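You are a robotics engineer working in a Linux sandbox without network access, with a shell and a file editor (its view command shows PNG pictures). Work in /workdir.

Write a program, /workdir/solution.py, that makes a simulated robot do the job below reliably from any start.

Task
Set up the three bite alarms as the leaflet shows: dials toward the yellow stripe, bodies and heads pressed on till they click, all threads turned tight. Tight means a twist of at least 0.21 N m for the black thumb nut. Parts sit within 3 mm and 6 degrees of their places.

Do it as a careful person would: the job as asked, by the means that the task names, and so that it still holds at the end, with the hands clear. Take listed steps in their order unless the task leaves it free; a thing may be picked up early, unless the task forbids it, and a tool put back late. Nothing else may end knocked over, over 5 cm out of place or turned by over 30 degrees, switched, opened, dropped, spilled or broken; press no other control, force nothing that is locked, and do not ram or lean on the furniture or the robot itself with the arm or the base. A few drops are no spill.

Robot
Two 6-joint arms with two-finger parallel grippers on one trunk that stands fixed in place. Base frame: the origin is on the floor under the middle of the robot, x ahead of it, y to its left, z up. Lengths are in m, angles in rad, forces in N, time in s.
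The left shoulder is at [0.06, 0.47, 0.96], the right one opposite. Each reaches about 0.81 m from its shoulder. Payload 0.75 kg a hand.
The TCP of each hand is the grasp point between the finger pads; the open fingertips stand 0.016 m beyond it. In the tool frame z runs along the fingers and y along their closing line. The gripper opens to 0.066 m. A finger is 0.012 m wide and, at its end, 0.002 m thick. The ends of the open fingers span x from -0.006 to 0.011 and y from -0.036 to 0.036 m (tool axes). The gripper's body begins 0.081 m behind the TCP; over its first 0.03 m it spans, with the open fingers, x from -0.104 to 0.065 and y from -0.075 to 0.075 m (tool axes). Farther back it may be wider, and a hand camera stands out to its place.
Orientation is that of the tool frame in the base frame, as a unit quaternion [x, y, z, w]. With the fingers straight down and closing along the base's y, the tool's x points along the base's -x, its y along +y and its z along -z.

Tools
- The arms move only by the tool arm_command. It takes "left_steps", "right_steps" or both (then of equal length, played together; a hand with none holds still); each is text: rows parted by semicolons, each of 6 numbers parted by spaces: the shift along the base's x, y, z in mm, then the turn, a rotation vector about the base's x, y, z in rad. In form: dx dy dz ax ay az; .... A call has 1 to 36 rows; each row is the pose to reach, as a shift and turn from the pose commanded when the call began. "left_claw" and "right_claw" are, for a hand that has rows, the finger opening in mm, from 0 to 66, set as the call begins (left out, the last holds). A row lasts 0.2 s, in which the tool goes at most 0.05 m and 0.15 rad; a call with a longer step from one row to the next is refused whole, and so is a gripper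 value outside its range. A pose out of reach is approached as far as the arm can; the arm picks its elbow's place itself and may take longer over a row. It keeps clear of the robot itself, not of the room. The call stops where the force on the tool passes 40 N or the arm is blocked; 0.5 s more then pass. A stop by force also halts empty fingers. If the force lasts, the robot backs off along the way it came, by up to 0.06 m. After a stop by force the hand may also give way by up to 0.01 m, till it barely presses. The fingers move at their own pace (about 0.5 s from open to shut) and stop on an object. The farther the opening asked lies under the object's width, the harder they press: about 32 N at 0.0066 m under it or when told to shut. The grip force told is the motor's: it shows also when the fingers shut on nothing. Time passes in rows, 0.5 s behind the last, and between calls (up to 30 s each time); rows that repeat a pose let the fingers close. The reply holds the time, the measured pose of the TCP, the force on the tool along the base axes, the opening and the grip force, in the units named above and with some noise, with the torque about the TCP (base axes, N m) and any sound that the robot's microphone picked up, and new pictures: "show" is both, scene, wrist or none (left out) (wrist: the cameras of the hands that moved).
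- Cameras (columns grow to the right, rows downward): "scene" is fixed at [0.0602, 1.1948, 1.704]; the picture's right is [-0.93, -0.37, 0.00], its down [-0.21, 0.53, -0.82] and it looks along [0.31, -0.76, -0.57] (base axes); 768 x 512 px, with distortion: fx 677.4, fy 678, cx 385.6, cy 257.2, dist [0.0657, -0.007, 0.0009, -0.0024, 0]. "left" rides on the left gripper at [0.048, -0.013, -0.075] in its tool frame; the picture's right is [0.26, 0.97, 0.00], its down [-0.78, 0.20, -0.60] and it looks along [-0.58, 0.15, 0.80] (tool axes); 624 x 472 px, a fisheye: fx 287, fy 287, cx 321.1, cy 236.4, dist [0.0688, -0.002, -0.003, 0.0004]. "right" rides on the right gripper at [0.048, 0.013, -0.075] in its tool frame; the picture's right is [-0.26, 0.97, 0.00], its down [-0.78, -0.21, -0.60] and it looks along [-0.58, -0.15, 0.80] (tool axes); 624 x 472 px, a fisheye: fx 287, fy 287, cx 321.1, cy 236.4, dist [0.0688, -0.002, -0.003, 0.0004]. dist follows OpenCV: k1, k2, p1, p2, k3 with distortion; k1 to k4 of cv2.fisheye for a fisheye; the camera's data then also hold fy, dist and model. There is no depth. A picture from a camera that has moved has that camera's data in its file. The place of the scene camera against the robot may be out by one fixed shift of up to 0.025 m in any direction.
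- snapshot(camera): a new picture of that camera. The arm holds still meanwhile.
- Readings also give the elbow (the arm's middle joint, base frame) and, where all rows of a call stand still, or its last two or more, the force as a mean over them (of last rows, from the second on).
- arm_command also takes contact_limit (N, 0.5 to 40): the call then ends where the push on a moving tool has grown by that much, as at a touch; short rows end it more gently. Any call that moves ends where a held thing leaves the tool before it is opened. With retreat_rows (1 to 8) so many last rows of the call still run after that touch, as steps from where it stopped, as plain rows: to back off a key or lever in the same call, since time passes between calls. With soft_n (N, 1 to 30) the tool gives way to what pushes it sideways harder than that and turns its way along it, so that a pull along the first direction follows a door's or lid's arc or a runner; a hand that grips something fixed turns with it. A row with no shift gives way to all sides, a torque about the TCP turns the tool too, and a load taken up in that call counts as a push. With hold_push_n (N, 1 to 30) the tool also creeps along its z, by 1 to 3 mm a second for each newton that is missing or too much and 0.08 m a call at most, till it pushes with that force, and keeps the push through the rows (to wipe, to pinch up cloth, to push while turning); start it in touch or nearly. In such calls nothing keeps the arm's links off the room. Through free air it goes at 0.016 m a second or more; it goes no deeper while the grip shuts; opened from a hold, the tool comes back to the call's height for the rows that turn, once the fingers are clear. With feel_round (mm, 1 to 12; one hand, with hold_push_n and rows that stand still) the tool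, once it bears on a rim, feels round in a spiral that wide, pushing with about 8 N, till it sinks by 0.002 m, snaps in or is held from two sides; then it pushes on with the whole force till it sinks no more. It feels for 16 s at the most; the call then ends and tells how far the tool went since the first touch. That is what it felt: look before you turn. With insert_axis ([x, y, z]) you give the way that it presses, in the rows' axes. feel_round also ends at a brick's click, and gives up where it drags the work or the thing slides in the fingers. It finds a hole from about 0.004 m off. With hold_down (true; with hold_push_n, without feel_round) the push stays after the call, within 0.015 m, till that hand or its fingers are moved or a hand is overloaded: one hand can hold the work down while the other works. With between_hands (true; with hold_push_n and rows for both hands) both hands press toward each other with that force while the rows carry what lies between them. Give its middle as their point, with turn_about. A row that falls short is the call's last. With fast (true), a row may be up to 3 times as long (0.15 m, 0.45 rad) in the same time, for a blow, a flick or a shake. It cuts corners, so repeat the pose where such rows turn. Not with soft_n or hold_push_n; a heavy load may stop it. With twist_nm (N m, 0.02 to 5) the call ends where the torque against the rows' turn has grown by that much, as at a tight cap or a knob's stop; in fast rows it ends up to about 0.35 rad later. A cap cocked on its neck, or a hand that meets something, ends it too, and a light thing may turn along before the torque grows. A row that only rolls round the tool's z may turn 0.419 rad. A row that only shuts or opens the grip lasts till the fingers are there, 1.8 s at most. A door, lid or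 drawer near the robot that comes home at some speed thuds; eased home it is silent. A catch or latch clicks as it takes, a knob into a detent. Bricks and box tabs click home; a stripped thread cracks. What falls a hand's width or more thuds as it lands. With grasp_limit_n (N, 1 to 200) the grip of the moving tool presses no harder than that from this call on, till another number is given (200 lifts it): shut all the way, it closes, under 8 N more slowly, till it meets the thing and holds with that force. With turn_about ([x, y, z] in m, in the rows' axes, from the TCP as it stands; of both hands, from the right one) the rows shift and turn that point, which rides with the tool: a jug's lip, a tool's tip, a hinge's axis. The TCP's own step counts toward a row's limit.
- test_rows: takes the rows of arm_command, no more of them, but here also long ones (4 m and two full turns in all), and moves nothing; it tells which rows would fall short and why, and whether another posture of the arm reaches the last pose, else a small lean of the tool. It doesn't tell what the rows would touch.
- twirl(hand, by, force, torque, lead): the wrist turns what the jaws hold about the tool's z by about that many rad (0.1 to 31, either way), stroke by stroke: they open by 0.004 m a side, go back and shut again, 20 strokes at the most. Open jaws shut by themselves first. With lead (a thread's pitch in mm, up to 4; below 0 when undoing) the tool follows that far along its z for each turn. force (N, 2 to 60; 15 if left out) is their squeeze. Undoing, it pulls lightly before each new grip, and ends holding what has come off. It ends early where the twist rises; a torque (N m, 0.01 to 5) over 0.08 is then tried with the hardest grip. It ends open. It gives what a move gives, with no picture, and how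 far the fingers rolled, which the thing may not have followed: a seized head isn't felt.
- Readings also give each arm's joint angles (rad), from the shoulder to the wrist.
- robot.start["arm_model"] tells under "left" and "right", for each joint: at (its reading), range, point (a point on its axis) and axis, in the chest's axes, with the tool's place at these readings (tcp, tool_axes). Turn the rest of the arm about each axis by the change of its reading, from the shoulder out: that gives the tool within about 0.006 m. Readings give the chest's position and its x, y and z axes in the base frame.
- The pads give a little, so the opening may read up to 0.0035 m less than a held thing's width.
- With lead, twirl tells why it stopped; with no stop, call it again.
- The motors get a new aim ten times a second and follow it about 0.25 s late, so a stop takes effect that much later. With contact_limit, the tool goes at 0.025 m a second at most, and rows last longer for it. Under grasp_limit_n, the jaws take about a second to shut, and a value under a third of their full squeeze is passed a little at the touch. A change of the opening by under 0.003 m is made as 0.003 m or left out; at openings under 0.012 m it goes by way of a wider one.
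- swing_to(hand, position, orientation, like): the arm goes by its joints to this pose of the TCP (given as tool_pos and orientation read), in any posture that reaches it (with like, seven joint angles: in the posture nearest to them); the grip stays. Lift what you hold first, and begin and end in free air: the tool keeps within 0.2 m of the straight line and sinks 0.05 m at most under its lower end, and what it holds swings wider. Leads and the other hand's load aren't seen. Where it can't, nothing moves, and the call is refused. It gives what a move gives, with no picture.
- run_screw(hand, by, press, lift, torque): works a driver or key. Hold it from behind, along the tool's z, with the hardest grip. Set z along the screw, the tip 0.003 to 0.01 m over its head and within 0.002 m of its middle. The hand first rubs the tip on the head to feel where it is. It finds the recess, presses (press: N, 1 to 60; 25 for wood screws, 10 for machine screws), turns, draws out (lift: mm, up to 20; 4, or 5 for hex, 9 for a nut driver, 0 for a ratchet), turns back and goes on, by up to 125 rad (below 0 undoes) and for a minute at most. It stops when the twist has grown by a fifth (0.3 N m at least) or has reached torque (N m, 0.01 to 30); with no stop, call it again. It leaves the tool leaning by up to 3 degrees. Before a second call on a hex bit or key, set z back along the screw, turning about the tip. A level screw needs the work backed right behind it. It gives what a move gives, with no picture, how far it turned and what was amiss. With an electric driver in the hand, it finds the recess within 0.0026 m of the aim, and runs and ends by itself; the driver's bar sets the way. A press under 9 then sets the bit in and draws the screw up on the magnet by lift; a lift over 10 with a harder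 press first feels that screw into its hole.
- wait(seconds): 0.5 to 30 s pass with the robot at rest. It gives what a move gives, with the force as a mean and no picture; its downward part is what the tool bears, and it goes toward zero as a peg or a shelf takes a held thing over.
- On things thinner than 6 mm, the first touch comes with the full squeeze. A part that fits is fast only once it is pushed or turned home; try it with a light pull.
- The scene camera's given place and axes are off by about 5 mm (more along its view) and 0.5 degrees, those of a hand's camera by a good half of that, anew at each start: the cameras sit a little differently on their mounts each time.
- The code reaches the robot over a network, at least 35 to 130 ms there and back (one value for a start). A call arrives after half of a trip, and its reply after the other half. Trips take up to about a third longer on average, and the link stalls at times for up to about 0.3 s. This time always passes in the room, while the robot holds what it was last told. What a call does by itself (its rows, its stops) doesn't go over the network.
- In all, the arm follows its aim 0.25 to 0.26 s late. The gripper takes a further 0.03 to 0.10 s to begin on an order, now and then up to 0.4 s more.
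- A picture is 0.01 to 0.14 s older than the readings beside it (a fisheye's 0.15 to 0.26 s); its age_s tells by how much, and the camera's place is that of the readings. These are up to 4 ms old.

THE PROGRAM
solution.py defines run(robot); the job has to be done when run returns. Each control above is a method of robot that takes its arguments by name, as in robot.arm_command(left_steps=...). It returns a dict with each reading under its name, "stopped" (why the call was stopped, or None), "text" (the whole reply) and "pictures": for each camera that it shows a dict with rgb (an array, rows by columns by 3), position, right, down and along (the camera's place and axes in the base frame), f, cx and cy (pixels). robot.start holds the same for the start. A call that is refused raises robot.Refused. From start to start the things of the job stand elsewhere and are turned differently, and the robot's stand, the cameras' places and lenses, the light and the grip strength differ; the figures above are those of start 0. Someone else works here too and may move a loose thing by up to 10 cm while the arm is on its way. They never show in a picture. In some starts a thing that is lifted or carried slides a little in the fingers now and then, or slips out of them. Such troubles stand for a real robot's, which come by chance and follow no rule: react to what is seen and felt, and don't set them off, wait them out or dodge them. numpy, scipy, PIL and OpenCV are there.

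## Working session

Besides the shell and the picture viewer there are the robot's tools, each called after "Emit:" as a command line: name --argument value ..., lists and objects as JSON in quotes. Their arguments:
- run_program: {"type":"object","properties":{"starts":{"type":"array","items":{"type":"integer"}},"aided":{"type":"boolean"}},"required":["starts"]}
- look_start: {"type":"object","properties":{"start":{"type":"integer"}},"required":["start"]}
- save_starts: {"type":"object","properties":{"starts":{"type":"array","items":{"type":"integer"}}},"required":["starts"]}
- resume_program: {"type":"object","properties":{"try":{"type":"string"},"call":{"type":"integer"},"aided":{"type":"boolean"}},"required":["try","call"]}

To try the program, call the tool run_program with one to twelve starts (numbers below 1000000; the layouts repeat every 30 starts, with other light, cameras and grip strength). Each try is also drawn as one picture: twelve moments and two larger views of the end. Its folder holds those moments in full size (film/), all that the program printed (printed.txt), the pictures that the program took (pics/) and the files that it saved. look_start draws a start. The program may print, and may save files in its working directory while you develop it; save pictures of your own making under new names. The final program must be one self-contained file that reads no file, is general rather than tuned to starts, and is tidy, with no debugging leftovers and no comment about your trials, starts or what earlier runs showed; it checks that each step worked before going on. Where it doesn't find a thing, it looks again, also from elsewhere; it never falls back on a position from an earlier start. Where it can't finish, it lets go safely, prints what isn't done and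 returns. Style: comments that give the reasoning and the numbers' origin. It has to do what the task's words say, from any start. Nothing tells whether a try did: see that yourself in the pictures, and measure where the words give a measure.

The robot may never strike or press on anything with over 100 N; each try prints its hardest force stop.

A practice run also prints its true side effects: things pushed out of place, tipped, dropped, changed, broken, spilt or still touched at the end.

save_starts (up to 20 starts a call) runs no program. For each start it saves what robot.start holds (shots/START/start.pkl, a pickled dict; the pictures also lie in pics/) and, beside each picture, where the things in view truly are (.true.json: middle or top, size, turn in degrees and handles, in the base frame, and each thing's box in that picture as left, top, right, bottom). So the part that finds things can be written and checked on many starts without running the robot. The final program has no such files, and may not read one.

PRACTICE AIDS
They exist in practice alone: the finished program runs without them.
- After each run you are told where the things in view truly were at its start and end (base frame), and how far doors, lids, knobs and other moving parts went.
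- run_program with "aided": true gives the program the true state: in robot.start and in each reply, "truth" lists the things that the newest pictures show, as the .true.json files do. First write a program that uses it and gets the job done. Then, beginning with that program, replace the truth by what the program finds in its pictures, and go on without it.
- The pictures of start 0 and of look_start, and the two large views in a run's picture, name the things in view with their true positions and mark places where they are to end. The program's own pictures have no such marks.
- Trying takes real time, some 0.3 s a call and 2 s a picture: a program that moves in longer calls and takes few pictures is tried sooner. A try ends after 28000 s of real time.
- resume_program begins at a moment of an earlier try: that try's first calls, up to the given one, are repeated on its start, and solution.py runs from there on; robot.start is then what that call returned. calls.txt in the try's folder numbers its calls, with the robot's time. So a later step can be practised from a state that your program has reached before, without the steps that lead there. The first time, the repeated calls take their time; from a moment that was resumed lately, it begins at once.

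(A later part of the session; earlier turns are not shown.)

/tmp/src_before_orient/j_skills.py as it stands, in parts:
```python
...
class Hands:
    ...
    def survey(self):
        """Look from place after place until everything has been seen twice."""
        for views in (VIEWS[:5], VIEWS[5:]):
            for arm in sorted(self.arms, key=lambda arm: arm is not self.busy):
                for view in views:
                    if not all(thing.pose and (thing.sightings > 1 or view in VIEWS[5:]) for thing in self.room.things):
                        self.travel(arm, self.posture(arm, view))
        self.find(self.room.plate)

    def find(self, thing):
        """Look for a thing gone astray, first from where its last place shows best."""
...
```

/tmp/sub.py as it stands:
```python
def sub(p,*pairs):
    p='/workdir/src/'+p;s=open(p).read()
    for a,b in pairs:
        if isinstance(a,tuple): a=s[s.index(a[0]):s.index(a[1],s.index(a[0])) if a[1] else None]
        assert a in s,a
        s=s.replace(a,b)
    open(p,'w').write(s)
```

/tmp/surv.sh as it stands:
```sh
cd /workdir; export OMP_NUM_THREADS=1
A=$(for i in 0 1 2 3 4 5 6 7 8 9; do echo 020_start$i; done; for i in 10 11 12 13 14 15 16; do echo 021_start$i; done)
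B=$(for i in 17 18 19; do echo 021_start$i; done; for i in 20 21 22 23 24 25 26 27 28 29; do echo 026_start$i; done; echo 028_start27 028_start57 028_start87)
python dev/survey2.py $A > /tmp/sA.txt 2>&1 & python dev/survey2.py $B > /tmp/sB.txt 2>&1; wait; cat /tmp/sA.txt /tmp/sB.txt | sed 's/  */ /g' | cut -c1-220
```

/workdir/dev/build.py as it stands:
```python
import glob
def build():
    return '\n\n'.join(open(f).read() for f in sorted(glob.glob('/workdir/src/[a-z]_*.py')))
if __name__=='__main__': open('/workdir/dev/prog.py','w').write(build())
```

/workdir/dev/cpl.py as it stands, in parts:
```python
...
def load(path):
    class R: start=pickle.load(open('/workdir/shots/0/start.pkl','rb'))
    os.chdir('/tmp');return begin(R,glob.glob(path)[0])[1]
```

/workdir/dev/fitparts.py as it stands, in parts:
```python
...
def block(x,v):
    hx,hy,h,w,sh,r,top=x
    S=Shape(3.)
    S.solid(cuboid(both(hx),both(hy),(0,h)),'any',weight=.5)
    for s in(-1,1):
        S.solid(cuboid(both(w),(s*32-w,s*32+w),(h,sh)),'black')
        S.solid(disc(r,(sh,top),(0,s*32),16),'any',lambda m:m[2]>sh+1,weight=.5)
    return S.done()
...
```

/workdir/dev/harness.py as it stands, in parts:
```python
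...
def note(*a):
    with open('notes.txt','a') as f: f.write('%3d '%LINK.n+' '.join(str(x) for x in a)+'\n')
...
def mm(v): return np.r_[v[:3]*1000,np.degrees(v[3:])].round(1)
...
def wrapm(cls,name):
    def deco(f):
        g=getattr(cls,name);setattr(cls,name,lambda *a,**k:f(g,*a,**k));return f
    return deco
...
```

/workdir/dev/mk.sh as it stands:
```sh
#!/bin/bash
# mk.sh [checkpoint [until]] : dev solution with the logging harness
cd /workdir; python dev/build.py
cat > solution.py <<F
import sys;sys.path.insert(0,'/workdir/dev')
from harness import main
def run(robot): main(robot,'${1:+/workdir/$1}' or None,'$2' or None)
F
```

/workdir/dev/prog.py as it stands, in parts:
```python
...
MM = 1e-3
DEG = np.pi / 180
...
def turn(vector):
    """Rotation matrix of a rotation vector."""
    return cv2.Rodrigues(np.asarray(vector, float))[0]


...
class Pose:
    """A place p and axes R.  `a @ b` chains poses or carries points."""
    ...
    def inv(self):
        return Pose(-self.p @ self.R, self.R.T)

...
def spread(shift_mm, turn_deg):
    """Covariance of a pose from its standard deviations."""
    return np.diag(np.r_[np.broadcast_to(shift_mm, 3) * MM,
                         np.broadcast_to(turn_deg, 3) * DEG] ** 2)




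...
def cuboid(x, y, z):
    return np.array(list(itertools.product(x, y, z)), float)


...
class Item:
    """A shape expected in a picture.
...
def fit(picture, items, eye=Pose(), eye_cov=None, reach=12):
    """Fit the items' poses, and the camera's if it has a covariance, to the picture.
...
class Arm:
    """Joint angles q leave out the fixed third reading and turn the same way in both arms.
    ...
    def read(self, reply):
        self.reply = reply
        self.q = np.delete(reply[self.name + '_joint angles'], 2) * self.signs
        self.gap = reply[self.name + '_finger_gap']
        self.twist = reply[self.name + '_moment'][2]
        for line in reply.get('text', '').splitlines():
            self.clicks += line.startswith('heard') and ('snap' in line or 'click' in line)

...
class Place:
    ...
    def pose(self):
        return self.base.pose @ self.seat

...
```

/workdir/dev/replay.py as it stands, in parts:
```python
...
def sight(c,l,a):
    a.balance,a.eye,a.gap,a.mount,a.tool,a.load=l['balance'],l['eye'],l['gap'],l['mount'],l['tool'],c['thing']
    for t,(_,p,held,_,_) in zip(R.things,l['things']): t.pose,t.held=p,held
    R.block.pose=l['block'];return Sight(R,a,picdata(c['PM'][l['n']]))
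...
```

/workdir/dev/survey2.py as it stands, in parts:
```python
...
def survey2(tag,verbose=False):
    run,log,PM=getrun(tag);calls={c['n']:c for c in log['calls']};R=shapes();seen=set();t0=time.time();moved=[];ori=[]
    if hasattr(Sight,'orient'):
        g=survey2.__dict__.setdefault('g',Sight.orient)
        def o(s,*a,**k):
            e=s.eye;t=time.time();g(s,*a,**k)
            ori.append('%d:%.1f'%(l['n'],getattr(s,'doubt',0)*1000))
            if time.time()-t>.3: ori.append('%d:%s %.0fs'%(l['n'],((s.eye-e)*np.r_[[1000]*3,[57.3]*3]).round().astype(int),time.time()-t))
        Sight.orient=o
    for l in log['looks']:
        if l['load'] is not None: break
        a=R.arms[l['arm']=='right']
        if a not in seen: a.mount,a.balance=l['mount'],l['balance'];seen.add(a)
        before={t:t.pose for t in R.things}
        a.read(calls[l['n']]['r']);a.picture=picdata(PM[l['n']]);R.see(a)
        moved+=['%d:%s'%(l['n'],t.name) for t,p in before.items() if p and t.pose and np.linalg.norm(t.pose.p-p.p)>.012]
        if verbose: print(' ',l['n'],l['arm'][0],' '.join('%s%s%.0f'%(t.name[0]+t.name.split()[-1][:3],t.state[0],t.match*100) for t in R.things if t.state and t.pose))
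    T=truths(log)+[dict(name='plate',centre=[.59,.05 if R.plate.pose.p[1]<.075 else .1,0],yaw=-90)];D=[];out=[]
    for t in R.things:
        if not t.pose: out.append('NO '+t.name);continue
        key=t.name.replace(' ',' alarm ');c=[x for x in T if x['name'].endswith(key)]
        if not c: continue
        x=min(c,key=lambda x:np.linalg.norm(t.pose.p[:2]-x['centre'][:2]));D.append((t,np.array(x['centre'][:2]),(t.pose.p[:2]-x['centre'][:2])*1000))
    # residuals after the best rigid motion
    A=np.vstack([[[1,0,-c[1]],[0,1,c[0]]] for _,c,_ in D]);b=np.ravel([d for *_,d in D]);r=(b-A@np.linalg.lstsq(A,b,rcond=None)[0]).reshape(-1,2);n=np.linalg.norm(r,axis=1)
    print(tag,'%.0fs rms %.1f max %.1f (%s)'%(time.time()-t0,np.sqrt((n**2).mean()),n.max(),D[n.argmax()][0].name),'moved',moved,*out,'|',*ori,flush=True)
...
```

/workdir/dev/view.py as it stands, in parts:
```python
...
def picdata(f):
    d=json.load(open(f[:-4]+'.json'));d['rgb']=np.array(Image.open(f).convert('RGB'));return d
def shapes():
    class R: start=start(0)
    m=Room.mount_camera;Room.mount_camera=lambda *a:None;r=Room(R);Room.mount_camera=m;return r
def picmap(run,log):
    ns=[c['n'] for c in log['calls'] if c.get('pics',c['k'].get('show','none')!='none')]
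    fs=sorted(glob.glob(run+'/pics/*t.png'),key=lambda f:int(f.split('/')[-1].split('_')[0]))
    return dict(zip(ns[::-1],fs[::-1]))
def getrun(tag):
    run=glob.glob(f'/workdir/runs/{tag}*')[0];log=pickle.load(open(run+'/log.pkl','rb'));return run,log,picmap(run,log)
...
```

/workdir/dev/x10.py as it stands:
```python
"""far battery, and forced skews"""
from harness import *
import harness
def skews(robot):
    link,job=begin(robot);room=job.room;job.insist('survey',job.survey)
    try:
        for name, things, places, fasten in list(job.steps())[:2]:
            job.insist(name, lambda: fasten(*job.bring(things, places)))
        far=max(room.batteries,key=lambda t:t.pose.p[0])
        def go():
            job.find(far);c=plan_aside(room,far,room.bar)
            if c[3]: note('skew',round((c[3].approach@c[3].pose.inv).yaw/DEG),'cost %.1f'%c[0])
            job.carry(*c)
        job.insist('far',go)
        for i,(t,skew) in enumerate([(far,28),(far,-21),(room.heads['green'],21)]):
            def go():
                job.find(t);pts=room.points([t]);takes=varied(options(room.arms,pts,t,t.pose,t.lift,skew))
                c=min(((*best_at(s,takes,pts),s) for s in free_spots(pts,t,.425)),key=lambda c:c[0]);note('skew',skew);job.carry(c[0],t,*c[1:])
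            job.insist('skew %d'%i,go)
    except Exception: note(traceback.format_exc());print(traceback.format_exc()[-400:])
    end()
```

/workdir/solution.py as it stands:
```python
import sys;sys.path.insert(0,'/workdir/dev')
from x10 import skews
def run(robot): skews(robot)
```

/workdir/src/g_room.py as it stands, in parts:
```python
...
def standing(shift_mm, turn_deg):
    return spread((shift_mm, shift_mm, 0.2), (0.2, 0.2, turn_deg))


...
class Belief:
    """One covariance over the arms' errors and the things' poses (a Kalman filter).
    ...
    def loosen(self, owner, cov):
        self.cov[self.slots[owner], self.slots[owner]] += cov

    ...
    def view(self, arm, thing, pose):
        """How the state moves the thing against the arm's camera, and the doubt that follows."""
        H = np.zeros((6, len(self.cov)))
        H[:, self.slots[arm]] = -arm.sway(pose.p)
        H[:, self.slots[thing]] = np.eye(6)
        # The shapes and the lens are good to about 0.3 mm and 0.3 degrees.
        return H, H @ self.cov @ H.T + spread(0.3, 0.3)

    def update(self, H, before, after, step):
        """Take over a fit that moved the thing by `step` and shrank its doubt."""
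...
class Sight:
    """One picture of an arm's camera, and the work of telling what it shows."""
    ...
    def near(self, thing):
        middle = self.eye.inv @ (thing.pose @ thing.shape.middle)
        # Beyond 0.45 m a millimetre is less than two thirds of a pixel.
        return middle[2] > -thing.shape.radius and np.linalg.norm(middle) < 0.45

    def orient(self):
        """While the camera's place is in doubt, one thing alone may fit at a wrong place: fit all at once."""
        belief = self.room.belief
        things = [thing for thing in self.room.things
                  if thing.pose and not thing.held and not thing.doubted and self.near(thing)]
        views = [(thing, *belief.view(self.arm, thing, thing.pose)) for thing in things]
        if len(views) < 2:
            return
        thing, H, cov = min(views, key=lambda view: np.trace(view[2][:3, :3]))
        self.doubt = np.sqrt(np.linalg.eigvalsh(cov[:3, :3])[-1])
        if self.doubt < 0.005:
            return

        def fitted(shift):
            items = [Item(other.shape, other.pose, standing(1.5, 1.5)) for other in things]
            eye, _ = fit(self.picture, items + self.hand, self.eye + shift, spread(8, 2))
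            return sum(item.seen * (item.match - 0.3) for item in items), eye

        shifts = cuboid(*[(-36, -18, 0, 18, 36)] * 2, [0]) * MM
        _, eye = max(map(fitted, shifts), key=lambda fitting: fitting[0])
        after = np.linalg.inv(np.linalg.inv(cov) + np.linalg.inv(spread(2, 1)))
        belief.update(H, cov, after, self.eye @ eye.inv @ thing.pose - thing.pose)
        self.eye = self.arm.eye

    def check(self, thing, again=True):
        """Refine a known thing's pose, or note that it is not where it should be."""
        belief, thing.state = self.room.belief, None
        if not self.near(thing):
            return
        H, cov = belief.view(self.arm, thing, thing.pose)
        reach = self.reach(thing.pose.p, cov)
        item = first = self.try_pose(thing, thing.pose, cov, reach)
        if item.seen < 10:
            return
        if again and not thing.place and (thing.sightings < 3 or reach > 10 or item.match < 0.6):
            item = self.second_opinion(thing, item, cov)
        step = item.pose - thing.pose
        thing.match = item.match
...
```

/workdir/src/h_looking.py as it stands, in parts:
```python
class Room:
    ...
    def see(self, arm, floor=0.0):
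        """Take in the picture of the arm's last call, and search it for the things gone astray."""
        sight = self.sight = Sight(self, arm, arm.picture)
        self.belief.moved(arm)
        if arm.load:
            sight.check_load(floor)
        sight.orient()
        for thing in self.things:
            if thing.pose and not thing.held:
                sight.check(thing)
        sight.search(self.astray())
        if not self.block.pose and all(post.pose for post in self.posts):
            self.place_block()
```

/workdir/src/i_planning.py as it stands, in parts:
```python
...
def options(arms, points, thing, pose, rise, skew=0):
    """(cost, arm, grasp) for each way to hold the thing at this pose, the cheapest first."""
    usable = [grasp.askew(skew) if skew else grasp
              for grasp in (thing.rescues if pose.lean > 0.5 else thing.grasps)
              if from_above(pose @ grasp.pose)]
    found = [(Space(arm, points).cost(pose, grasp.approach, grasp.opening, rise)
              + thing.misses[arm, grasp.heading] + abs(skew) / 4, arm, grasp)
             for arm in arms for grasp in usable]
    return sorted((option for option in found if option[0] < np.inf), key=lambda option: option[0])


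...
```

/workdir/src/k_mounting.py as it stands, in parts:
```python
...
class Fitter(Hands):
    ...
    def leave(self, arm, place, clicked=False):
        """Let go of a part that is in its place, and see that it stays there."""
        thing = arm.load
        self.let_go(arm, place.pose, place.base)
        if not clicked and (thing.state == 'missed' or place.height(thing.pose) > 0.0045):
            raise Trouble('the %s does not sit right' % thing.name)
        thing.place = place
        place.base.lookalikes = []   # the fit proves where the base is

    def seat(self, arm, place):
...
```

```bash
cd /workdir; export OMP_NUM_THREADS=1; cat > /tmp/pm.py <<'E'
import sys,glob,pickle;sys.path.insert(0,'/workdir/dev')
from harness import *
allm=[]
for run in sorted(glob.glob('runs/02[0168]_*'),key=lambda s:(s[:8],int(s.split('start')[1]))):
    L=pickle.load(open(run+'/log.pkl','rb'))['looks']
    ms=[(l['n'],round(float(l['things'][0][4]),2)) for l in L if l['things'][0][3]=='missed']
    allm+=[l['things'][0][4] for l in L if l['things'][0][3]]
    print(run[5:],len(L),sum(l['things'][0][3]=='seen' for l in L),len(ms),ms[:9])
print(np.percentile(allm,[1,2,5,10,25,50]).round(2).tolist())
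E
python /tmp/pm.py | cut -c1-170
```

```text
020_start0 100 76 0 []
020_start1 116 78 0 []
020_start2 34 12 0 []
020_start3 124 82 1 [(31, 0.22)]
020_start4 230 125 0 []
020_start5 230 155 0 []
020_start6 108 92 2 [(22, 0.26), (23, 0.35)]
020_start7 174 86 0 []
020_start8 135 74 1 [(33, 0.27)]
020_start9 174 85 0 []
021_start10 252 145 0 []
021_start11 242 151 10 [(360, 0.43), (361, 0.43), (475, 0.4), (476, 0.32), (477, 0.22), (478, 0.23), (482, 0.41), (484, 0.35), (494, 0.45)]
021_start12 202 135 1 [(314, 0.42)]
021_start13 167 93 0 []
021_start14 258 198 0 []
021_start15 212 141 2 [(389, 0.42), (426, 0.43)]
021_start16 22 0 0 []
021_start17 289 176 1 [(503, 0.44)]
021_start18 277 155 0 []
021_start19 233 145 0 []
026_start20 231 154 0 []
026_start21 306 207 1 [(426, 0.41)]
026_start22 248 161 0 []
026_start23 210 142 0 []
026_start24 235 139 1 [(353, 0.17)]
026_start25 211 153 0 []
026_start26 230 146 0 []
026_start27 171 131 0 []
026_start28 212 147 0 []
026_start29 231 161 0 []
028_start27 81 49 19 [(23, 0.32), (40, 0.34), (41, 0.39), (46, 0.4), (50, 0.31), (51, 0.31), (52, 0.33), (53, 0.31), (55, 0.26)]
028_start57 94 61 0 []
028_start87 92 57 11 [(52, 0.36), (54, 0.33), (58, 0.32), (59, 0.28), (60, 0.27), (62, 0.33), (65, 0.41), (80, 0.44), (97, 0.41)]
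[0.42, 0.48, 0.55, 0.62, 0.72, 0.79]
```

```bash
cd /workdir; export OMP_NUM_THREADS=1; cat > /tmp/fa.py <<'E'
import sys,glob,pickle;sys.path.insert(0,'/workdir/dev')
from view import *
np.set_printoptions(suppress=True,linewidth=200,precision=1)
R=shapes()
class A: pass
for run in sorted(glob.glob('runs/02[0168]_*'),key=lambda s:(s[:8],int(s.split('start')[1]))):
    run,log,PM=getrun(run[5:]+'/'[:0]) if 0 else (run,pickle.load(open(run+'/log.pkl','rb')),None)
    PM=picmap(run,log);k=0
    for l in log['looks']:
        if l['things'][0][3]!='missed': continue
        k+=1
        if k>6 and '028' in run: break
        a=A();a.balance,a.eye,a.gap,a.mount,a.tool,a.grip=l['balance'],l['eye'],l['gap'],l['mount'],l['tool'],l['grip'];a.load=R.things[l['load']] if l['load'] is not None else None
        for t,(_,p,held,_,_) in zip(R.things,l['things']): t.pose,t.held=p,held
        R.block.pose=l['block'];s=Sight(R,a,picdata(PM[l['n']]))
        things=[t for t in R.things if t.pose and not t.held and s.near(t) and (t is R.plate or t.pose.p[2]>.007)]
        screens=[i for i in s.screens() if i.rides]
        def fitted(shift):
            items=[Item(o.shape,o.pose,standing(1.5,1.5)) for o in things]
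            eye,_=fit(s.picture,items+screens,s.eye+shift,spread(8,2))
            return sum(i.seen*(i.match-.3) for i in items),sum(i.seen*i.match for i in items)/(1e-6+sum(i.seen for i in items)),(s.eye@eye.inv@R.plate.pose-R.plate.pose)[:3]*1000
        st=fitted(np.zeros(3));b=max(map(fitted,cuboid(*[(-36,-18,0,18,36)]*2,[0])*MM),key=lambda x:x[0])
        print(run[5:],l['n'],len(things),'stay %.0f %.2f'%st[:2],st[2],'best %.0f %.2f'%b[:2],b[2],flush=True)
E
python /tmp/fa.py
```

```text
020_start3 31 1 stay 2 0.42 [-2.9  0.4 -1.3] best 2 0.49 [-1.6 36.  -0.3]
020_start6 22 1 stay 31 0.70 [-0.  -0.7 -0.2] best 31 0.70 [-0.  -0.7 -0.2]
020_start6 23 1 stay 38 0.73 [ 0.1 -0.2 -0.1] best 38 0.73 [ 0.1 -0.2 -0.1]
020_start8 33 1 stay 1 0.32 [0.1 0.1 0.9] best 2 0.43 [ 30.9 -35.8 -10. ]
021_start11 360 7 stay 180 0.70 [ 0.8 -0.   0. ] best 180 0.70 [1.3 0.1 0. ]
021_start11 361 7 stay 141 0.63 [ 0.2 -0.4 -0.1] best 141 0.63 [ 0.2 -0.4 -0.1]
021_start11 475 12 stay 58 0.76 [-0.2 -0.1  0.3] best 58 0.76 [-0.2 -0.1  0.3]
021_start11 476 12 stay 57 0.71 [ 0.3 -0.   1. ] best 57 0.71 [ 0.3 -0.   1. ]
021_start11 477 12 stay 54 0.77 [ 1.8 -0.4 -0.2] best 54 0.77 [ 1.8 -0.4 -0.2]
021_start11 478 12 stay 49 0.72 [ 1.7 -0.5  0.6] best 49 0.72 [ 1.7 -0.5  0.6]
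021_start11 482 12 stay 54 0.68 [ 0.7 -0.5  0.4] best 54 0.68 [ 0.7 -0.5  0.4]
021_start11 484 13 stay 75 0.74 [ 1.6 -0.6 -0.2] best 75 0.74 [ 1.6 -0.6 -0.2]
021_start11 494 13 stay 192 0.78 [1.1 0.5 0.2] best 198 0.78 [2.  0.6 0.3]
021_start11 498 13 stay 195 0.81 [-0.3 -0.1  0.3] best 198 0.80 [1.3 0.1 0.5]
021_start12 314 6 stay 114 0.69 [ 1.5  0.1 -0. ] best 114 0.69 [ 1.5  0.1 -0. ]
021_start15 389 8 stay 78 0.74 [ 1.2  0.9 -0.4] best 78 0.74 [ 1.2  0.9 -0.4]
021_start15 426 9 stay 175 0.65 [-0.6 -0.1  0.2] best 175 0.65 [-0.6 -0.1  0.2]
021_start17 503 13 stay 15 0.62 [-7.7  2.9  2.7] best 19 0.70 [12.3 -9.5 -2.1]
026_start21 426 4 stay -2 0.21 [-2.4 -0.2 -4.9] best 1 0.49 [18.2 36.9 -1.6]
026_start24 353 7 stay 35 0.37 [-4.  -2.3  3.3] best 35 0.37 [-4.  -2.3  3.3]
028_start27 23 1 stay 20 0.96 [ 1.1  0.7 -1.2] best 20 0.96 [ 1.1  0.7 -1.2]
028_start27 40 2 stay 7 0.52 [ 1.8  2.2 -1.7] best 41 0.84 [  3.1 -15.1   0.9]
028_start27 41 2 stay 8 0.50 [ 1.7 -0.2  0.1] best 42 0.83 [  3.5 -15.    2.4]
028_start27 46 2 stay 5 0.50 [ 2.2 -1.9 -1.6] best 41 0.86 [  3.  -15.6   0.5]
028_start27 50 2 stay 12 0.42 [-2.  -0.4  0.7] best 76 0.82 [  1.4 -14.6  -0.8]
028_start27 51 2 stay 13 0.45 [-1.7 -0.9  1.3] best 72 0.82 [  1.4 -13.8   0.4]
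028_start87 52 2 stay 6 0.42 [ 3.5  0.2 -1.2] best 36 0.71 [  2.9 -14.9   0.3]
028_start87 54 2 stay 11 0.48 [ 1.8 -3.7 -0.5] best 44 0.83 [  2.3 -14.2  -1.1]
028_start87 58 2 stay 24 0.49 [ 0.9 -1.  -1. ] best 70 0.78 [  2.4 -14.4  -1.1]
028_start87 59 2 stay 22 0.48 [ 1.8 -0.7 -0.6] best 63 0.73 [  2.8 -14.1  -0.3]
028_start87 60 2 stay 21 0.49 [3.  1.6 0.3] best 70 0.78 [  3.  -14.1   0.5]
028_start87 62 2 stay 8 0.34 [3.4 2.2 0.5] best 113 0.80 [  2.  -12.4   1.1]
```

```bash
cd /workdir; export OMP_NUM_THREADS=1; PYTHONPATH=/tmp python - <<'E'
from sub import sub
sub('g_room.py',
(('    def orient(self):','    def check(self, thing, again=True):'),'''    def doubt(self, thing):
        """How far a thing may be from where the camera expects it."""
        return np.sqrt(np.trace(self.room.belief.view(self.arm, thing, thing.pose)[1][:3, :3]))

    def orient(self, things):
        """Fit the camera to these things all at once, starting from all around, and take a clear gain.

        One thing alone, long or half hidden, may also fit at a wrong place.
        """
        def fitted(eye, cov):
            items = [Item(thing.shape, thing.pose, standing(1.5, 1.5)) for thing in things]
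            eye, _ = fit(self.picture, items + [item for item in self.screens() if item.rides], eye, cov)
            return sum(item.seen * (item.match - 0.3) for item in items), eye

        # A fit finds its way from about 12 mm off.
        shifts = cuboid(range(-36, 37, 18), range(-36, 37, 18), [0]) * MM
        worth, eye = max((fitted(self.eye + shift, spread(8, 2)) for shift in shifts), key=lambda pair: pair[0])
        if worth < fitted(self.eye, None)[0] + 20:
            return
        belief, pose = self.room.belief, things[0].pose
        step = self.eye @ eye.inv @ pose - pose
        H, cov = belief.view(self.arm, things[0], pose)
        if step @ np.linalg.solve(cov, step) > 30:
            belief.loosen(self.arm, np.diag(Arm.DOUBT ** 2))
            H, cov = belief.view(self.arm, things[0], pose)
        belief.update(H, cov, np.linalg.inv(np.linalg.inv(cov) + np.linalg.inv(spread(2, 1))), step)
        self.eye = self.arm.eye

'''),
('''        belief, thing.state = self.room.belief, None
        if not self.near(thing):
            return
''','''        belief, thing.state = self.room.belief, None
        if not self.near(thing):
            return
'''))
sub('h_looking.py',('''        sight.orient()
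        for thing in self.things:
            if thing.pose and not thing.held:
                sight.check(thing)
''','''        known = [thing for thing in self.things if thing.pose and not thing.held]
        marks = [thing for thing in known if not thing.doubted and sight.near(thing)]
        if len(marks) > 1 and min(map(sight.doubt, marks)) > 0.007:
            sight.orient(marks)
        for thing in known:
            sight.check(thing)
            if thing is self.plate and thing.state == 'missed':
                # The plate does not move, so it may be the arm that has lost its bearings.
                sight.orient([thing] + [mark for mark in marks if mark.place])
                sight.check(thing)
'''))
sub('k_mounting.py',('''        place.base.lookalikes = []   # the fit proves where the base is
''',''))
sub('j_skills.py',('''        self.find(self.room.plate)
''','''        self.find(self.room.plate)
        self.room.plate.lookalikes = []   # it has been seen whole, and stays where it is
'''))
sub('i_planning.py',('''              + thing.misses[arm, grasp.heading] + abs(skew) / 4, arm, grasp)''','''              + thing.misses[arm, grasp.heading] + abs(skew) * grasp.width / 0.08, arm, grasp)'''),
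('''    """(cost, arm, grasp) for each way to hold the thing at this pose, the cheapest first."""
''','''    """(cost, arm, grasp) for each way to hold the thing at this pose, the cheapest first.

    A skew costs more across a thing's wide side, where the fingers tend to jam on its corners.
    """
'''))
E
grep -n "def cuboid" -A6 src/b_shape.py; python dev/build.py
python - <<'E'
import re
s=open('/workdir/dev/survey2.py').read()
s=s.replace("ori.append('%d:%.1f'%(l['n'],getattr(s,'doubt',0)*1000))\n            if time.time()-t>.3: ","")
s=s.replace("        before={t:t.pose","        if l['n']>nsv: R.plate.lookalikes=[]\n        before={t:t.pose").replace("moved=[];ori=[]","moved=[];ori=[];nsv=int(glob.glob(run+'/cp_*survey*')[0].split('cp_')[1][:3])")
open('/workdir/dev/survey2.py','w').write(s)
E
bash /tmp/surv.sh
```

```text
8:def cuboid(x, y, z):
9-    return np.array(list(itertools.product(x, y, z)), float)
10-
11-
12-def both(half):
13-    return -half, half
14-
020_start0 19s rms 1.8 max 3.2 (red head) moved [] | 4:[0 0 0 0 0 0] 2s 9:[ 3 -4 -2 -1 -1 4] 2s
020_start1 19s rms 1.3 max 2.7 (red head) moved [] | 4:[0 0 0 0 0 0] 2s 9:[ 3 1 0 0 1 -2] 2s
020_start2 19s rms 1.1 max 2.1 (red head) moved [] | 4:[0 0 0 0 0 0] 1s 9:[2 1 0 0 1 4] 3s
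020_start3 27s rms 2.3 max 6.1 (battery) moved [] | 9:[ 2 -3 0 -1 -2 -1] 1s
020_start4 18s rms 1.3 max 3.1 (red head) moved [] | 4:[0 0 0 0 0 0] 2s 9:[ 0 -2 3 1 2 0] 3s
020_start5 20s rms 1.5 max 2.5 (battery) moved [] | 4:[0 0 0 0 0 0] 2s 9:[ 3 -3 1 -1 0 -2] 2s
020_start6 23s rms 1.9 max 3.5 (battery) moved [] | 4:[ 0 -1 -2 0 0 1] 1s 9:[ -3 -10 3 1 3 1] 3s
020_start7 16s rms 1.4 max 2.8 (green body) moved [] | 4:[0 0 0 0 0 0] 1s 9:[ 1 -1 -4 -2 -2 1] 2s
020_start8 19s rms 1.1 max 2.1 (green body) moved [] | 4:[0 0 0 0 0 0] 2s 9:[ 3 -2 0 0 1 -3] 3s
020_start9 18s rms 1.0 max 2.0 (red head) moved [] | 9:[-3 1 1 2 0 -2] 2s
021_start10 26s rms 1.4 max 3.1 (red head) moved ['4:red body', '4:blue body', '4:blue head', '5:blue head'] | 4:[-4 3 -3 0 -1 -5] 2s 9:[-1 6 0 1 -1 0] 2s
021_start11 19s rms 1.4 max 2.6 (green body) moved ['4:red body'] | 4:[0 0 0 0 0 0] 2s 9:[ 7 5 -2 -2 -3 0] 2s
021_start12 21s rms 1.4 max 2.5 (red head) moved [] | 4:[0 0 0 0 0 0] 2s 9:[-10 3 -2 -2 -4 3] 4s
021_start13 20s rms 1.1 max 1.8 (green body) moved ['4:red body', '4:green head'] | 4:[-1 3 2 -1 -1 -2] 3s 9:[-1 8 3 0 0 2] 3s
021_start14 20s rms 0.9 max 1.9 (green body) moved [] | 4:[0 0 0 0 0 0] 2s 9:[ 2 1 -1 -1 1 0] 3s
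021_start15 22s rms 1.3 max 2.9 (green body) moved ['17:green head'] | 4:[0 0 0 0 0 0] 2s 9:[0 0 0 0 0 0] 3s
021_start16 30s rms 1.4 max 3.0 (green body) moved [] | 4:[0 0 0 0 0 0] 2s 9:[-5 1 3 2 -1 0] 3s 17:[0 0 0 0 0 0] 3s 24:[0 0 0 0 0 0] 4s
021_start17 19s rms 1.5 max 2.9 (red head) moved [] | 4:[0 0 0 0 0 0] 1s 9:[ 2 -3 3 2 5 -1] 3s
021_start18 18s rms 1.0 max 2.4 (red body) moved [] | 4:[0 0 0 0 0 0] 3s 9:[0 0 0 0 0 0] 2s
021_start19 22s rms 1.0 max 2.1 (green body) moved [] | 4:[0 0 0 0 0 0] 3s 9:[-4 -1 0 0 -1 0] 3s
026_start20 16s rms 1.7 max 3.7 (green body) moved [] | 4:[0 0 0 0 0 0] 2s 9:[-3 11 -2 0 -1 0] 2s
026_start21 19s rms 1.9 max 4.2 (green body) moved [] | 4:[0 0 0 0 0 0] 1s 9:[ 3 -2 2 1 2 0] 3s
026_start22 22s rms 1.8 max 2.4 (battery) moved [] | 4:[0 0 0 0 0 0] 1s 9:[-1 2 -1 0 -1 0] 2s
026_start23 18s rms 1.2 max 2.6 (red head) moved [] | 4:[0 0 0 0 0 0] 2s 9:[ 4 0 -1 1 2 1] 3s
026_start24 19s rms 1.0 max 1.5 (green body) moved [] | 4:[0 0 0 0 0 0] 2s 9:[ 7 5 -5 -1 -2 -1] 2s
026_start25 17s rms 1.5 max 3.4 (red head) moved [] | 4:[0 0 0 0 0 0] 1s 9:[ 0 1 -2 0 -1 -1] 2s 10:[0 0 0 0 0 0] 1s
026_start26 18s rms 1.5 max 3.3 (red head) moved [] | 4:[0 0 0 0 0 0] 1s 9:[0 0 0 0 0 0] 2s
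026_start27 22s rms 1.4 max 2.4 (battery) moved ['9:plate', '9:blue body', '9:nut', '9:nut'] | 4:[0 0 0 0 0 0] 2s 9:[25 19 10 -2 2 1] 4s 10:[-3 -2 7 1 -1 1] 2s
026_start28 17s rms 1.3 max 2.7 (red head) moved [] | 4:[0 0 0 0 0 0] 2s 9:[0 0 0 0 1 0] 3s
026_start29 19s rms 1.1 max 3.1 (green body) moved [] | 4:[0 0 0 0 0 0] 2s 9:[ 3 4 1 2 -1 -1] 3s
028_start27 33s rms 7.9 max 17.4 (green head) moved ['9:plate', '9:bar', '9:blue body', '9:green head', '9:nut', '9:nut', '11:bar', '11:post', '11:battery', '12:nut'] | 4:[0 0 0 0 0 0] 2s 9:[25 17 8 -1 1 0] 3s 10:[0 0 0 
028_start57 23s rms 1.5 max 3.0 (plate) moved ['9:plate', '9:red body', '9:blue body', '9:red head', '9:green head', '9:blue head'] | 4:[0 0 0 0 0 0] 1s 9:[15 11 7 -1 1 1] 3s 10:[0 0 0 0 0 0] 2s
028_start87 20s rms 1.2 max 2.5 (red head) moved ['9:plate', '9:bar', '9:blue body', '9:blue head', '9:nut', '9:nut'] | 4:[0 0 0 0 0 0] 1s 9:[15 11 8 -1 1 2] 3s
```

```bash
cd /workdir; export OMP_NUM_THREADS=1; cat > /tmp/dbg.py <<'E'
import sys;sys.path.insert(0,'/workdir/dev')
from survey2 import *
u=Belief.update
def up(s,H,before,after,step):
    f=sys._getframe(1)
    if f.f_code.co_name=='orient':
        L=f.f_locals;print('step',step*np.r_[[1000]*3,[57.3]*3],'sd',np.sqrt(np.diag(before))*np.r_[[1000]*3,[57.3]*3],'surprise %.1f'%(step@np.linalg.solve(before,step)),'worth %.0f'%L['worth'],[t.name for t in L['things']],'eye',(L['eye']-L['self'].eye)*np.r_[[1000]*3,[57.3]*3])
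    u(s,H,before,after,step)
Belief.update=up
for t in sys.argv[1:]: survey2(t)
E
python /tmp/dbg.py 028_start27 028_start57 020_start6
```

```text
step [-27.9 -23.9  -0.5   1.7  -1.5  -1.2] sd [25.2 29.4 28.7  3.1  2.7  5.8] surprise 24.7 worth 22 ['plate', 'bar', 'blue body', 'green head', 'nut', 'nut'] eye [36.7 27.5  8.4 -1.7  1.5  1.2]
028_start27 33s rms 7.9 max 17.4 (green head) moved ['9:plate', '9:bar', '9:blue body', '9:green head', '9:nut', '9:nut', '11:bar', '11:post', '11:battery', '12:nut'] | 4:[0 0 0 0 0 0] 2s 9:[25 17  8 -1  1  0] 3s 10:[0 0 0 0 0 0] 1s
step [-21.5 -27.5  -2.1   1.6  -1.2  -2.6] sd [18.2 21.2 20.3  2.2  1.9  4.1] surprise 28.8 worth 43 ['plate', 'bar', 'blue body', 'green head', 'nut', 'nut'] eye [30.5 25.   8.8 -1.6  1.2  2.6]
028_start57 22s rms 1.5 max 3.0 (plate) moved ['9:plate', '9:red body', '9:blue body', '9:red head', '9:green head', '9:blue head'] | 4:[0 0 0 0 0 0] 1s 9:[15 11  7 -1  1  1] 3s 10:[0 0 0 0 0 0] 2s
step [-0.8 -4.5  3.5 -0.4 -0.3  0.2] sd [3.9 5.6 5.  0.8 0.7 0.7] surprise 1.2 worth 103 ['bar', 'red body', 'blue body'] eye [ 2.6  3.6 -1.7  0.4  0.3 -0.2]
step [21.   6.1  9.8 -0.7 -3.2 -1.3] sd [17.6 20.6 19.8  2.2  1.9  4.1] surprise 7.3 worth 227 ['plate', 'bar', 'red body', 'green head', 'nut', 'nut'] eye [ -3.4 -15.5   4.    0.7   3.2   1.3]
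020_start6 24s rms 1.9 max 3.5 (battery) moved [] | 4:[ 0 -1 -2  0  0  1] 1s 9:[ -3 -10   3   1   3   1] 3s
```

```bash
cd /workdir; export OMP_NUM_THREADS=1; cat > /tmp/ot.py <<'E'
import sys,glob,pickle,time;sys.path.insert(0,'/workdir/dev')
from view import *
np.set_printoptions(suppress=True,linewidth=200,precision=1)
R=shapes();rng=np.random.default_rng(1)
class A: pass
def G(a,b,c): return [np.r_[0,0,0,v] for v in cuboid(a,b,c)*DEG]
variants={'shift25':(None,12,1),'rot75':(G(*[(-8,-4,0,4,8)]*2,(-6,0,6)),12,1),'rot75r':(G(*[(-8,-4,0,4,8)]*2,(-6,0,6)),12,2),'rot25r':(G(*[(-8,-4,0,4,8)]*2,[0]),16,2)}
res={k:[] for k in variants};T={k:0 for k in variants}
for run in sorted(glob.glob('runs/02[016]_*'),key=lambda s:(s[:8],int(s.split('start')[1])))[int(sys.argv[1])::3]:
    if run.endswith(('27','t5')): continue
    log=pickle.load(open(run+'/log.pkl','rb'));PM=picmap(run,log)
    i=[l['arm'] for l in log['looks']].index('right');l=log['looks'][i];prev=log['looks'][i-1]
    arm=R.arms[1];arm.q=arm.anchor=l['q'];arm.mount=l['mount'];arm.balance=l['balance'];arm.gap=l['gap'];arm.errors=l['errors']
    for t,(_,p,held,_,_),(_,p0,*_) in zip(R.things,l['things'],prev['things']): t.pose,t.held=p0 and p,False
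    s=Sight(R,arm,picdata(PM[l['n']]));true=s.eye;things=[t for t in R.things if t.pose and s.near(t)]
    def fitted(eye,cov,reach=12):
        items=[Item(o.shape,o.pose,standing(1.5,1.5)) for o in things]
        eye,_=fit(s.picture,items+s.hand,eye,cov,reach)
        return sum(i.seen*(i.match-.3) for i in items),eye
    w0=fitted(true,spread(1,.3))[0];out=''
    for k in range(3):
        arm.errors=l['errors']+1.5*rng.normal(size=21)*Arm.DOUBT*(np.arange(21)!=11);e0=arm.eye
        for name,(H,reach,rounds) in variants.items():
            t0=time.time()
            starts=[e0+x for x in cuboid(*[range(-36,37,18)]*2,[0])*MM] if H is None else [e0@(Pose()+x) for x in H]
            fs=sorted((fitted(e,spread(8,2),reach) for e in starts),key=lambda f:-f[0])
            if rounds>1: fs=sorted((fitted(e,spread(8,2)) for _,e in fs[:5]),key=lambda f:-f[0])
            res[name].append(fs[0][0]/w0);T[name]+=time.time()-t0;out+=' %.2f'%(fs[0][0]/w0)
        out+=' |'
    print(run[5:],'%.0f'%w0,out,flush=True)
for k in res: print(k,np.mean(np.array(res[k])>.85).round(2),round(T[k]/len(res[k]),1))
E
python /tmp/ot.py 0 > /tmp/o0.txt 2>&1 & python /tmp/ot.py 1 > /tmp/o1.txt 2>&1; wait; cat /tmp/o0.txt /tmp/o1.txt
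```

```text
Still running in the background as job /tmp/bash_jobs.1000/d3c3d8c95ecc (pid 11819).
```

```bash
cat /tmp/o0.txt /tmp/o1.txt
```

```text
020_start0 240  1.00 0.30 1.01 1.00 | -0.02 0.03 0.19 0.76 | 1.00 1.00 1.00 1.00 |
020_start3 247  0.25 0.99 1.00 1.00 | 0.86 1.00 1.00 1.00 | 0.43 1.00 1.00 1.00 |
020_start6 227  0.24 1.00 1.00 1.00 | 0.11 1.00 1.00 1.00 | 1.00 1.00 1.00 1.00 |
020_start9 311  0.40 1.00 1.00 1.00 | 0.04 1.00 1.00 1.00 | 0.01 0.97 1.00 1.00 |
021_start12 265  1.01 1.00 1.01 1.01 | -0.36 -0.15 -0.02 0.33 | 1.00 0.54 1.01 1.00 |
021_start15 271  0.69 0.51 0.99 1.00 | 0.13 0.88 1.00 0.41 | 0.74 1.00 1.00 1.00 |
021_start18 221  -0.23 0.69 1.00 0.34 | -0.24 0.04 0.64 -0.17 | 0.99 1.00 1.00 1.00 |
026_start21 194  -0.05 0.22 1.00 1.00 | 0.49 0.76 1.01 1.00 | 0.27 0.44 1.01 1.01 |
026_start24 245  0.93 1.00 1.00 1.00 | -0.15 0.48 1.00 0.27 | 0.21 0.87 1.00 1.00 |
shift25 0.3 2.6
rot75 0.59 7.6
rot75r 0.89 8.1
rot25r 0.78 3.4
020_start1 270  0.86 0.63 1.00 1.00 | 0.24 0.16 0.43 1.00 | 0.83 0.83 1.00 1.00 |
020_start4 291  -0.01 0.70 1.00 0.28 | 1.00 1.00 1.00 1.00 | 0.41 0.89 1.00 1.00 |
020_start7 222  0.45 1.00 1.00 1.00 | 0.11 0.95 1.00 1.00 | 0.99 0.99 1.00 1.00 |
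021_start10 279  0.52 1.00 1.01 1.00 | -0.13 0.94 1.01 0.32 | 0.01 0.99 1.00 1.00 |
021_start13 271  1.00 0.95 1.00 1.00 | -0.34 -0.29 -0.23 -0.19 | 0.99 0.77 1.00 1.00 |
021_start16 244  0.72 0.92 1.00 0.12 | -0.11 0.65 1.00 0.92 | 0.17 1.00 1.00 0.72 |
021_start19 299  -0.05 0.38 1.01 0.33 | -0.04 0.09 0.73 0.07 | 1.00 1.01 1.00 1.00 |
026_start22 292  0.36 0.79 1.00 1.00 | 0.84 0.93 1.00 1.00 | 0.49 0.84 1.00 1.00 |
026_start25 275  1.00 1.00 1.00 1.01 | -0.11 0.92 1.00 0.41 | 0.16 0.96 1.00 1.00 |
026_start28 246  0.54 0.84 1.00 1.00 | -0.35 0.98 1.00 1.00 | 1.00 0.93 1.00 1.00 |
shift25 0.27 2.6
rot75 0.6 7.7
rot75r 0.9 8.3
rot25r 0.73 3.4
```

```bash
cd /workdir; export OMP_NUM_THREADS=1; PYTHONPATH=/tmp python - <<'E'
from sub import sub
sub('g_room.py',
(('        def fitted(eye, cov):','        belief, pose = self.room.belief, things[0].pose'),'''        def fitted(eye, cov=spread(8, 2)):
            items = [Item(thing.shape, thing.pose, standing(1.5, 1.5)) for thing in things]
            eye, _ = fit(self.picture, items + [item for item in self.screens() if item.rides], eye, cov)
            return sum(item.seen * (item.match - 0.3) for item in items), sum(item.seen for item in items), eye

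        # The wrist's joints may be 6 degrees off their readings; a fit finds its way from about 3.
        eyes = [self.eye @ Pose(R=turn(angles * DEG))
                for angles in cuboid(range(-8, 9, 4), range(-8, 9, 4), (-6, 0, 6))]
        for count in (8, 2, 1):
            best = sorted(map(fitted, eyes), key=lambda result: -result[0])[:count]
            eyes = [eye for _, _, eye in best]
        worth, seen, eye = best[0]
        if worth < max(fitted(self.eye, None)[0] + 20, 0.3 * seen):
            return
'''))
E
python dev/build.py; (bash /tmp/surv.sh > /tmp/surv_after.txt 2>&1 &) ; sleep 570; cat /tmp/sA.txt /tmp/sB.txt | sed 's/  */ /g' | cut -c1-200
```

```text
020_start0 30s rms 1.8 max 3.2 (red head) moved [] | 4:[0 0 0 0 0 0] 6s 9:[ 1 -4 -1 -2 -1 5] 7s
020_start1 34s rms 1.3 max 2.7 (red head) moved [] | 4:[0 0 0 0 0 0] 8s 9:[ 4 1 0 0 1 -2] 9s
020_start2 31s rms 1.1 max 2.1 (red head) moved [] | 4:[0 0 0 0 0 0] 3s 9:[ 5 -4 -1 1 1 6] 10s
020_start3 35s rms 2.3 max 6.0 (battery) moved [] | 9:[ 1 -1 -2 -1 -2 -2] 3s
020_start4 32s rms 1.3 max 3.1 (red head) moved [] | 4:[0 0 0 0 0 0] 9s 9:[ 0 -2 3 1 1 0] 9s
020_start5 31s rms 1.5 max 2.5 (battery) moved [] | 4:[0 0 0 0 0 0] 6s 9:[ 4 -2 1 -1 0 -2] 8s
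020_start6 34s rms 1.9 max 3.6 (battery) moved [] | 4:[-1 0 -2 0 0 1] 4s 9:[ -3 -10 4 1 3 1] 10s
020_start7 25s rms 1.3 max 2.7 (green body) moved [] | 4:[0 0 0 0 0 0] 4s 9:[ 1 -1 -4 -2 -3 3] 6s
020_start8 32s rms 1.1 max 2.1 (green body) moved [] | 4:[0 0 0 0 0 0] 6s 9:[ 3 -1 0 0 1 -3] 9s
020_start9 27s rms 1.0 max 2.0 (red head) moved [] | 9:[-3 1 1 3 0 -3] 7s
021_start10 37s rms 1.4 max 3.1 (red head) moved ['4:red body', '4:blue body', '4:blue head', '5:blue head'] | 4:[-4 3 -3 0 -1 -5] 7s 9:[-1 5 0 1 -1 0] 7s
021_start11 29s rms 1.4 max 2.6 (green body) moved ['4:red body'] | 4:[0 0 0 0 0 0] 6s 9:[ 6 5 -2 -2 -3 0] 7s
021_start12 32s rms 1.4 max 2.4 (red head) moved [] | 4:[0 0 0 0 0 0] 6s 9:[-3 -1 0 -2 -3 4] 10s
021_start13 34s rms 1.1 max 1.7 (green body) moved ['4:red body', '4:green head'] | 4:[-1 3 1 -1 -1 -2] 10s 9:[4 4 2 0 0 3] 10s
021_start14 28s rms 0.9 max 2.0 (green body) moved [] | 4:[0 0 0 0 0 0] 6s 9:[ 2 2 -1 -1 1 0] 9s
021_start15 35s rms 1.2 max 2.8 (green body) moved ['17:green head'] | 4:[0 0 0 0 0 0] 8s 9:[ 2 0 4 2 2 -4] 10s
021_start17 31s rms 1.5 max 2.9 (red head) moved [] | 4:[0 0 0 0 0 0] 5s 9:[ 4 -4 4 2 5 -1] 10s
021_start18 34s rms 1.0 max 2.4 (red body) moved [] | 4:[0 0 0 0 0 0] 9s 9:[0 0 0 0 0 0] 8s
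021_start19 40s rms 1.1 max 2.2 (green body) moved [] | 4:[0 0 0 0 0 0] 12s 9:[-4 -1 0 0 -1 0] 9s
026_start20 28s rms 1.7 max 3.7 (green body) moved [] | 4:[0 0 0 0 0 0] 6s 9:[ 2 4 -1 0 -1 2] 7s
026_start21 33s rms 1.9 max 4.1 (green body) moved [] | 4:[0 0 0 0 0 0] 5s 9:[ 3 -2 2 1 2 0] 10s
026_start22 33s rms 1.8 max 2.7 (battery) moved [] | 4:[0 0 0 0 0 0] 3s 9:[-1 2 -1 0 -1 0] 9s
026_start23 31s rms 1.2 max 2.7 (red head) moved [] | 4:[0 0 0 0 0 0] 6s 9:[5 0 0 1 2 1] 11s
026_start24 30s rms 1.0 max 1.5 (green body) moved [] | 4:[0 0 0 0 0 0] 6s 9:[ 7 5 -5 -1 -2 -1] 9s
026_start25 31s rms 1.5 max 3.4 (red head) moved [] | 4:[0 0 0 0 0 0] 4s 9:[ 0 1 -2 0 -1 -1] 8s 10:[0 0 0 0 0 0] 6s
026_start26 30s rms 1.6 max 3.4 (red head) moved [] | 4:[0 0 0 0 0 0] 5s 9:[ 0 -2 0 -2 1 4] 8s
026_start27 35s rms 1.2 max 2.0 (red head) moved [] | 4:[0 0 0 0 0 0] 5s 9:[ 2 6 0 0 -4 5] 12s
026_start28 31s rms 1.3 max 2.7 (red head) moved [] | 4:[0 0 0 0 0 0] 6s 9:[0 0 0 0 2 0] 11s
026_start29 29s rms 1.1 max 3.1 (green body) moved [] | 4:[0 0 0 0 0 0] 7s 9:[ 3 4 1 2 -1 -1] 8s
028_start27 33s rms 1.3 max 2.5 (post) moved [] | 4:[0 0 0 0 0 0] 5s 9:[ 2 7 0 0 -4 5] 11s
028_start57 29s rms 1.4 max 2.8 (red head) moved [] | 4:[0 0 0 0 0 0] 4s 9:[ 1 6 -1 0 -4 5] 10s
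028_start87 31s rms 1.6 max 3.8 (post) moved [] | 4:[0 0 0 0 0 0] 4s 9:[ 3 6 -1 0 -4 5] 11s
```

```bash
cd /workdir; ls runs/028_start27/cp*; cat >> dev/harness.py <<'E'
@wrapm(Sight,'orient')
def orient(g,s,things):
    e=s.eye;g(s,things);note('  ORIENT',len(things),mm(s.eye-e))
E
dev/mk.sh runs/028_start27/cp_033_left_post.pkl "left nut"; cat solution.py
```

```text
runs/028_start27/cp_013_survey.pkl
runs/028_start27/cp_033_left_post.pkl
import sys;sys.path.insert(0,'/workdir/dev')
from harness import main
def run(robot): main(robot,'/workdir/runs/028_start27/cp_033_left_post.pkl' or None,'left nut' or None)
```

Emit:
resume_program --try "028_start27" --call 33 --aided true

```text
start 27: the program ran to its end; ended at 243 s after 39 calls; force stops 0; side effects: none; picture: runs/029_start27/film.png
truly, at the start (base frame, m): square post middle [0.61, -0.218, 0.81], turned -90.0 degrees; square post middle [0.61, -0.282, 0.81], turned -90.0 degrees; buzz bar middle [0.441, 0.054, 0.754], turned -72.0 degrees; alarm battery middle [0.416, -0.27, 0.764], turned -121.0 degrees; alarm battery middle [0.564, -0.315, 0.764], turned -68.0 degrees; alarm battery middle [0.74, -0.264, 0.764], turned -129.0 degrees; black thumb nut middle [0.481, -0.198, 0.748], turned -98.0 degrees; black thumb nut middle [0.349, -0.165, 0.748], turned -53.0 degrees; red alarm body middle [0.506, 0.371, 0.773], turned -106.0 degrees; red alarm head middle [0.539, 0.506, 0.77], turned -119.0 degrees; green alarm body middle [0.341, 0.334, 0.773], turned -80.0 degrees; green alarm head middle [0.466, 0.275, 0.77], turned -115.0 degrees; blue alarm body middle [0.584, 0.213, 0.773], turned -99.0 degrees; blue alarm head middle [0.575, 0.347, 0.77], turned -77.0 degrees
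truly, at the end (base frame, m): square post middle [0.59, -0.021, 0.812], turned -90.0 degrees; square post middle [0.59, 0.119, 0.812], turned 0.0 degrees; buzz bar middle [0.589, 0.05, 0.862], turned -90.0 degrees; alarm battery middle [0.416, -0.27, 0.764], turned -121.0 degrees; alarm battery middle [0.564, -0.315, 0.764], turned -68.0 degrees; alarm battery middle [0.74, -0.264, 0.764], turned -129.0 degrees; black thumb nut middle [0.481, -0.198, 0.748], turned -98.0 degrees; black thumb nut middle [0.349, -0.165, 0.748], turned -53.0 degrees; red alarm head middle [0.539, 0.506, 0.77], turned -119.0 degrees; green alarm body middle [0.341, 0.334, 0.773], turned -80.0 degrees; green alarm head middle [0.466, 0.275, 0.77], turned -115.0 degrees; blue alarm body middle [0.472, 0.195, 0.773], turned -66.0 degrees; blue alarm head middle [0.575, 0.347, 0.77], turned -77.0 degrees
```

```bash
cd /workdir; cut -c1-170 runs/029_start27/notes.txt
```

```text
 33 == making way clock 0 real 92 wait 0
 33 take blue body left 0 25 52 [595. 221.  -0.]
 37   took gap 43.0 [ 1.5  0.   0.5  0.2  0.2 -0. ] m0.81
 38   MOVED bar [452.   45.2   0.6] [-1.2 16.2 -0.6 -0.   0.2  0.7] 0.93
 41   put [482. 201.   0.] [-0.1  1.2 -0.   0.   0.  -1. ] seen 0.91
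 41 == right post clock 139 real 125 wait 25
 41 take post right 0 60 60 [ 621. -229.    6.]
 46   took gap 15.1 [-1.1 -1.3  0.1  1.6 -1.6  0. ] m0.81
 47   ORIENT 2 [-0.4  8.2  1.9  0.6  0.3  0.8]
 49   enter peck [ 0.8  1.  34.7  0.5 -0.7  0.1] F [-7.5 -9.6  9.7] m0.81 base seen 0.48 TRUE [ 2.  5. 32.] err [-2. -5.  3.] t1
 50   enter peck [-0.3 -0.4 34.8 -0.1 -0.7 -0.4] F [-4.  -5.1  9. ] m0.80 base seen 0.51 TRUE [ 2.  4. 32.] err [-3. -4.  3.] t1
 54   ORIENT 2 [ 4.   3.4 -3.1  0.1 -0.4 -0.1]
 54   enter feel [ 0.8 -0.3 20.7  2.2 -2.4 -1.6] F [ 1.9  2.3 -2.6] m0.85 base seen 0.72 TRUE [-1. -3. 20.] err [-1.  0.  1.] t3
 55   seat [-0.2 -0.4  0.2 -0.2 -0.6 -0.4] F [-6.3 -8.2 11.1] m0.85 base seen 0.72 TRUE [0. 0. 0.] err [-1. -0.  0.] t0
 56   seat [ 0.1 -0.3  0.  -0.2 -0.7  0.6] F [-0.6  2.9 17.5] m0.87 base seen 0.73 TRUE [0. 0. 0.] err [-1. -0.  0.] t0
 58   left [-0.1 -0.5  0.1  0.1 -0.1  0.3] seen 0.92
 58 == bar clock 201 real 195 wait 86
 58 take bar left 0 50 21 [449.  60.   0.]
 66   SLID [0. 0. 0. 0. 0. 0.] gap 10.6 missed 0.23
 66   took gap 10.6 [ 2.7  0.  -0.6  0.   0.2  0. ] m0.23
 68   enter peck [-2.6  1.4 11.2  0.8  1.8  0.3] F [ 0.8 -0.3 -0.5] m0.75 base seen 0.83 TRUE [-3.  2. 10.] err [ 1. -1.  1.] t2
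 69   seat [-1.5  0.3  1.2 -0.2 -0.5 -0.3] F [ 3.7 -4.6 10.2] m0.76 base seen 0.81 TRUE [-1.  0.  0.] err [-1.  0.  1.] t0
 70   seat [-1.   0.5  1.1 -0.2 -0.2  0.1] F [-7.3  8.  14.8] m0.76 base seen 0.81 TRUE [-1.  0.  0.] err [-0.  1.  1.] t0
 72   left [-1.1  0.4  0.8 -0.  -0.3  0. ] seen 0.69
 72 == end clock 243 real 249 wait 135
```

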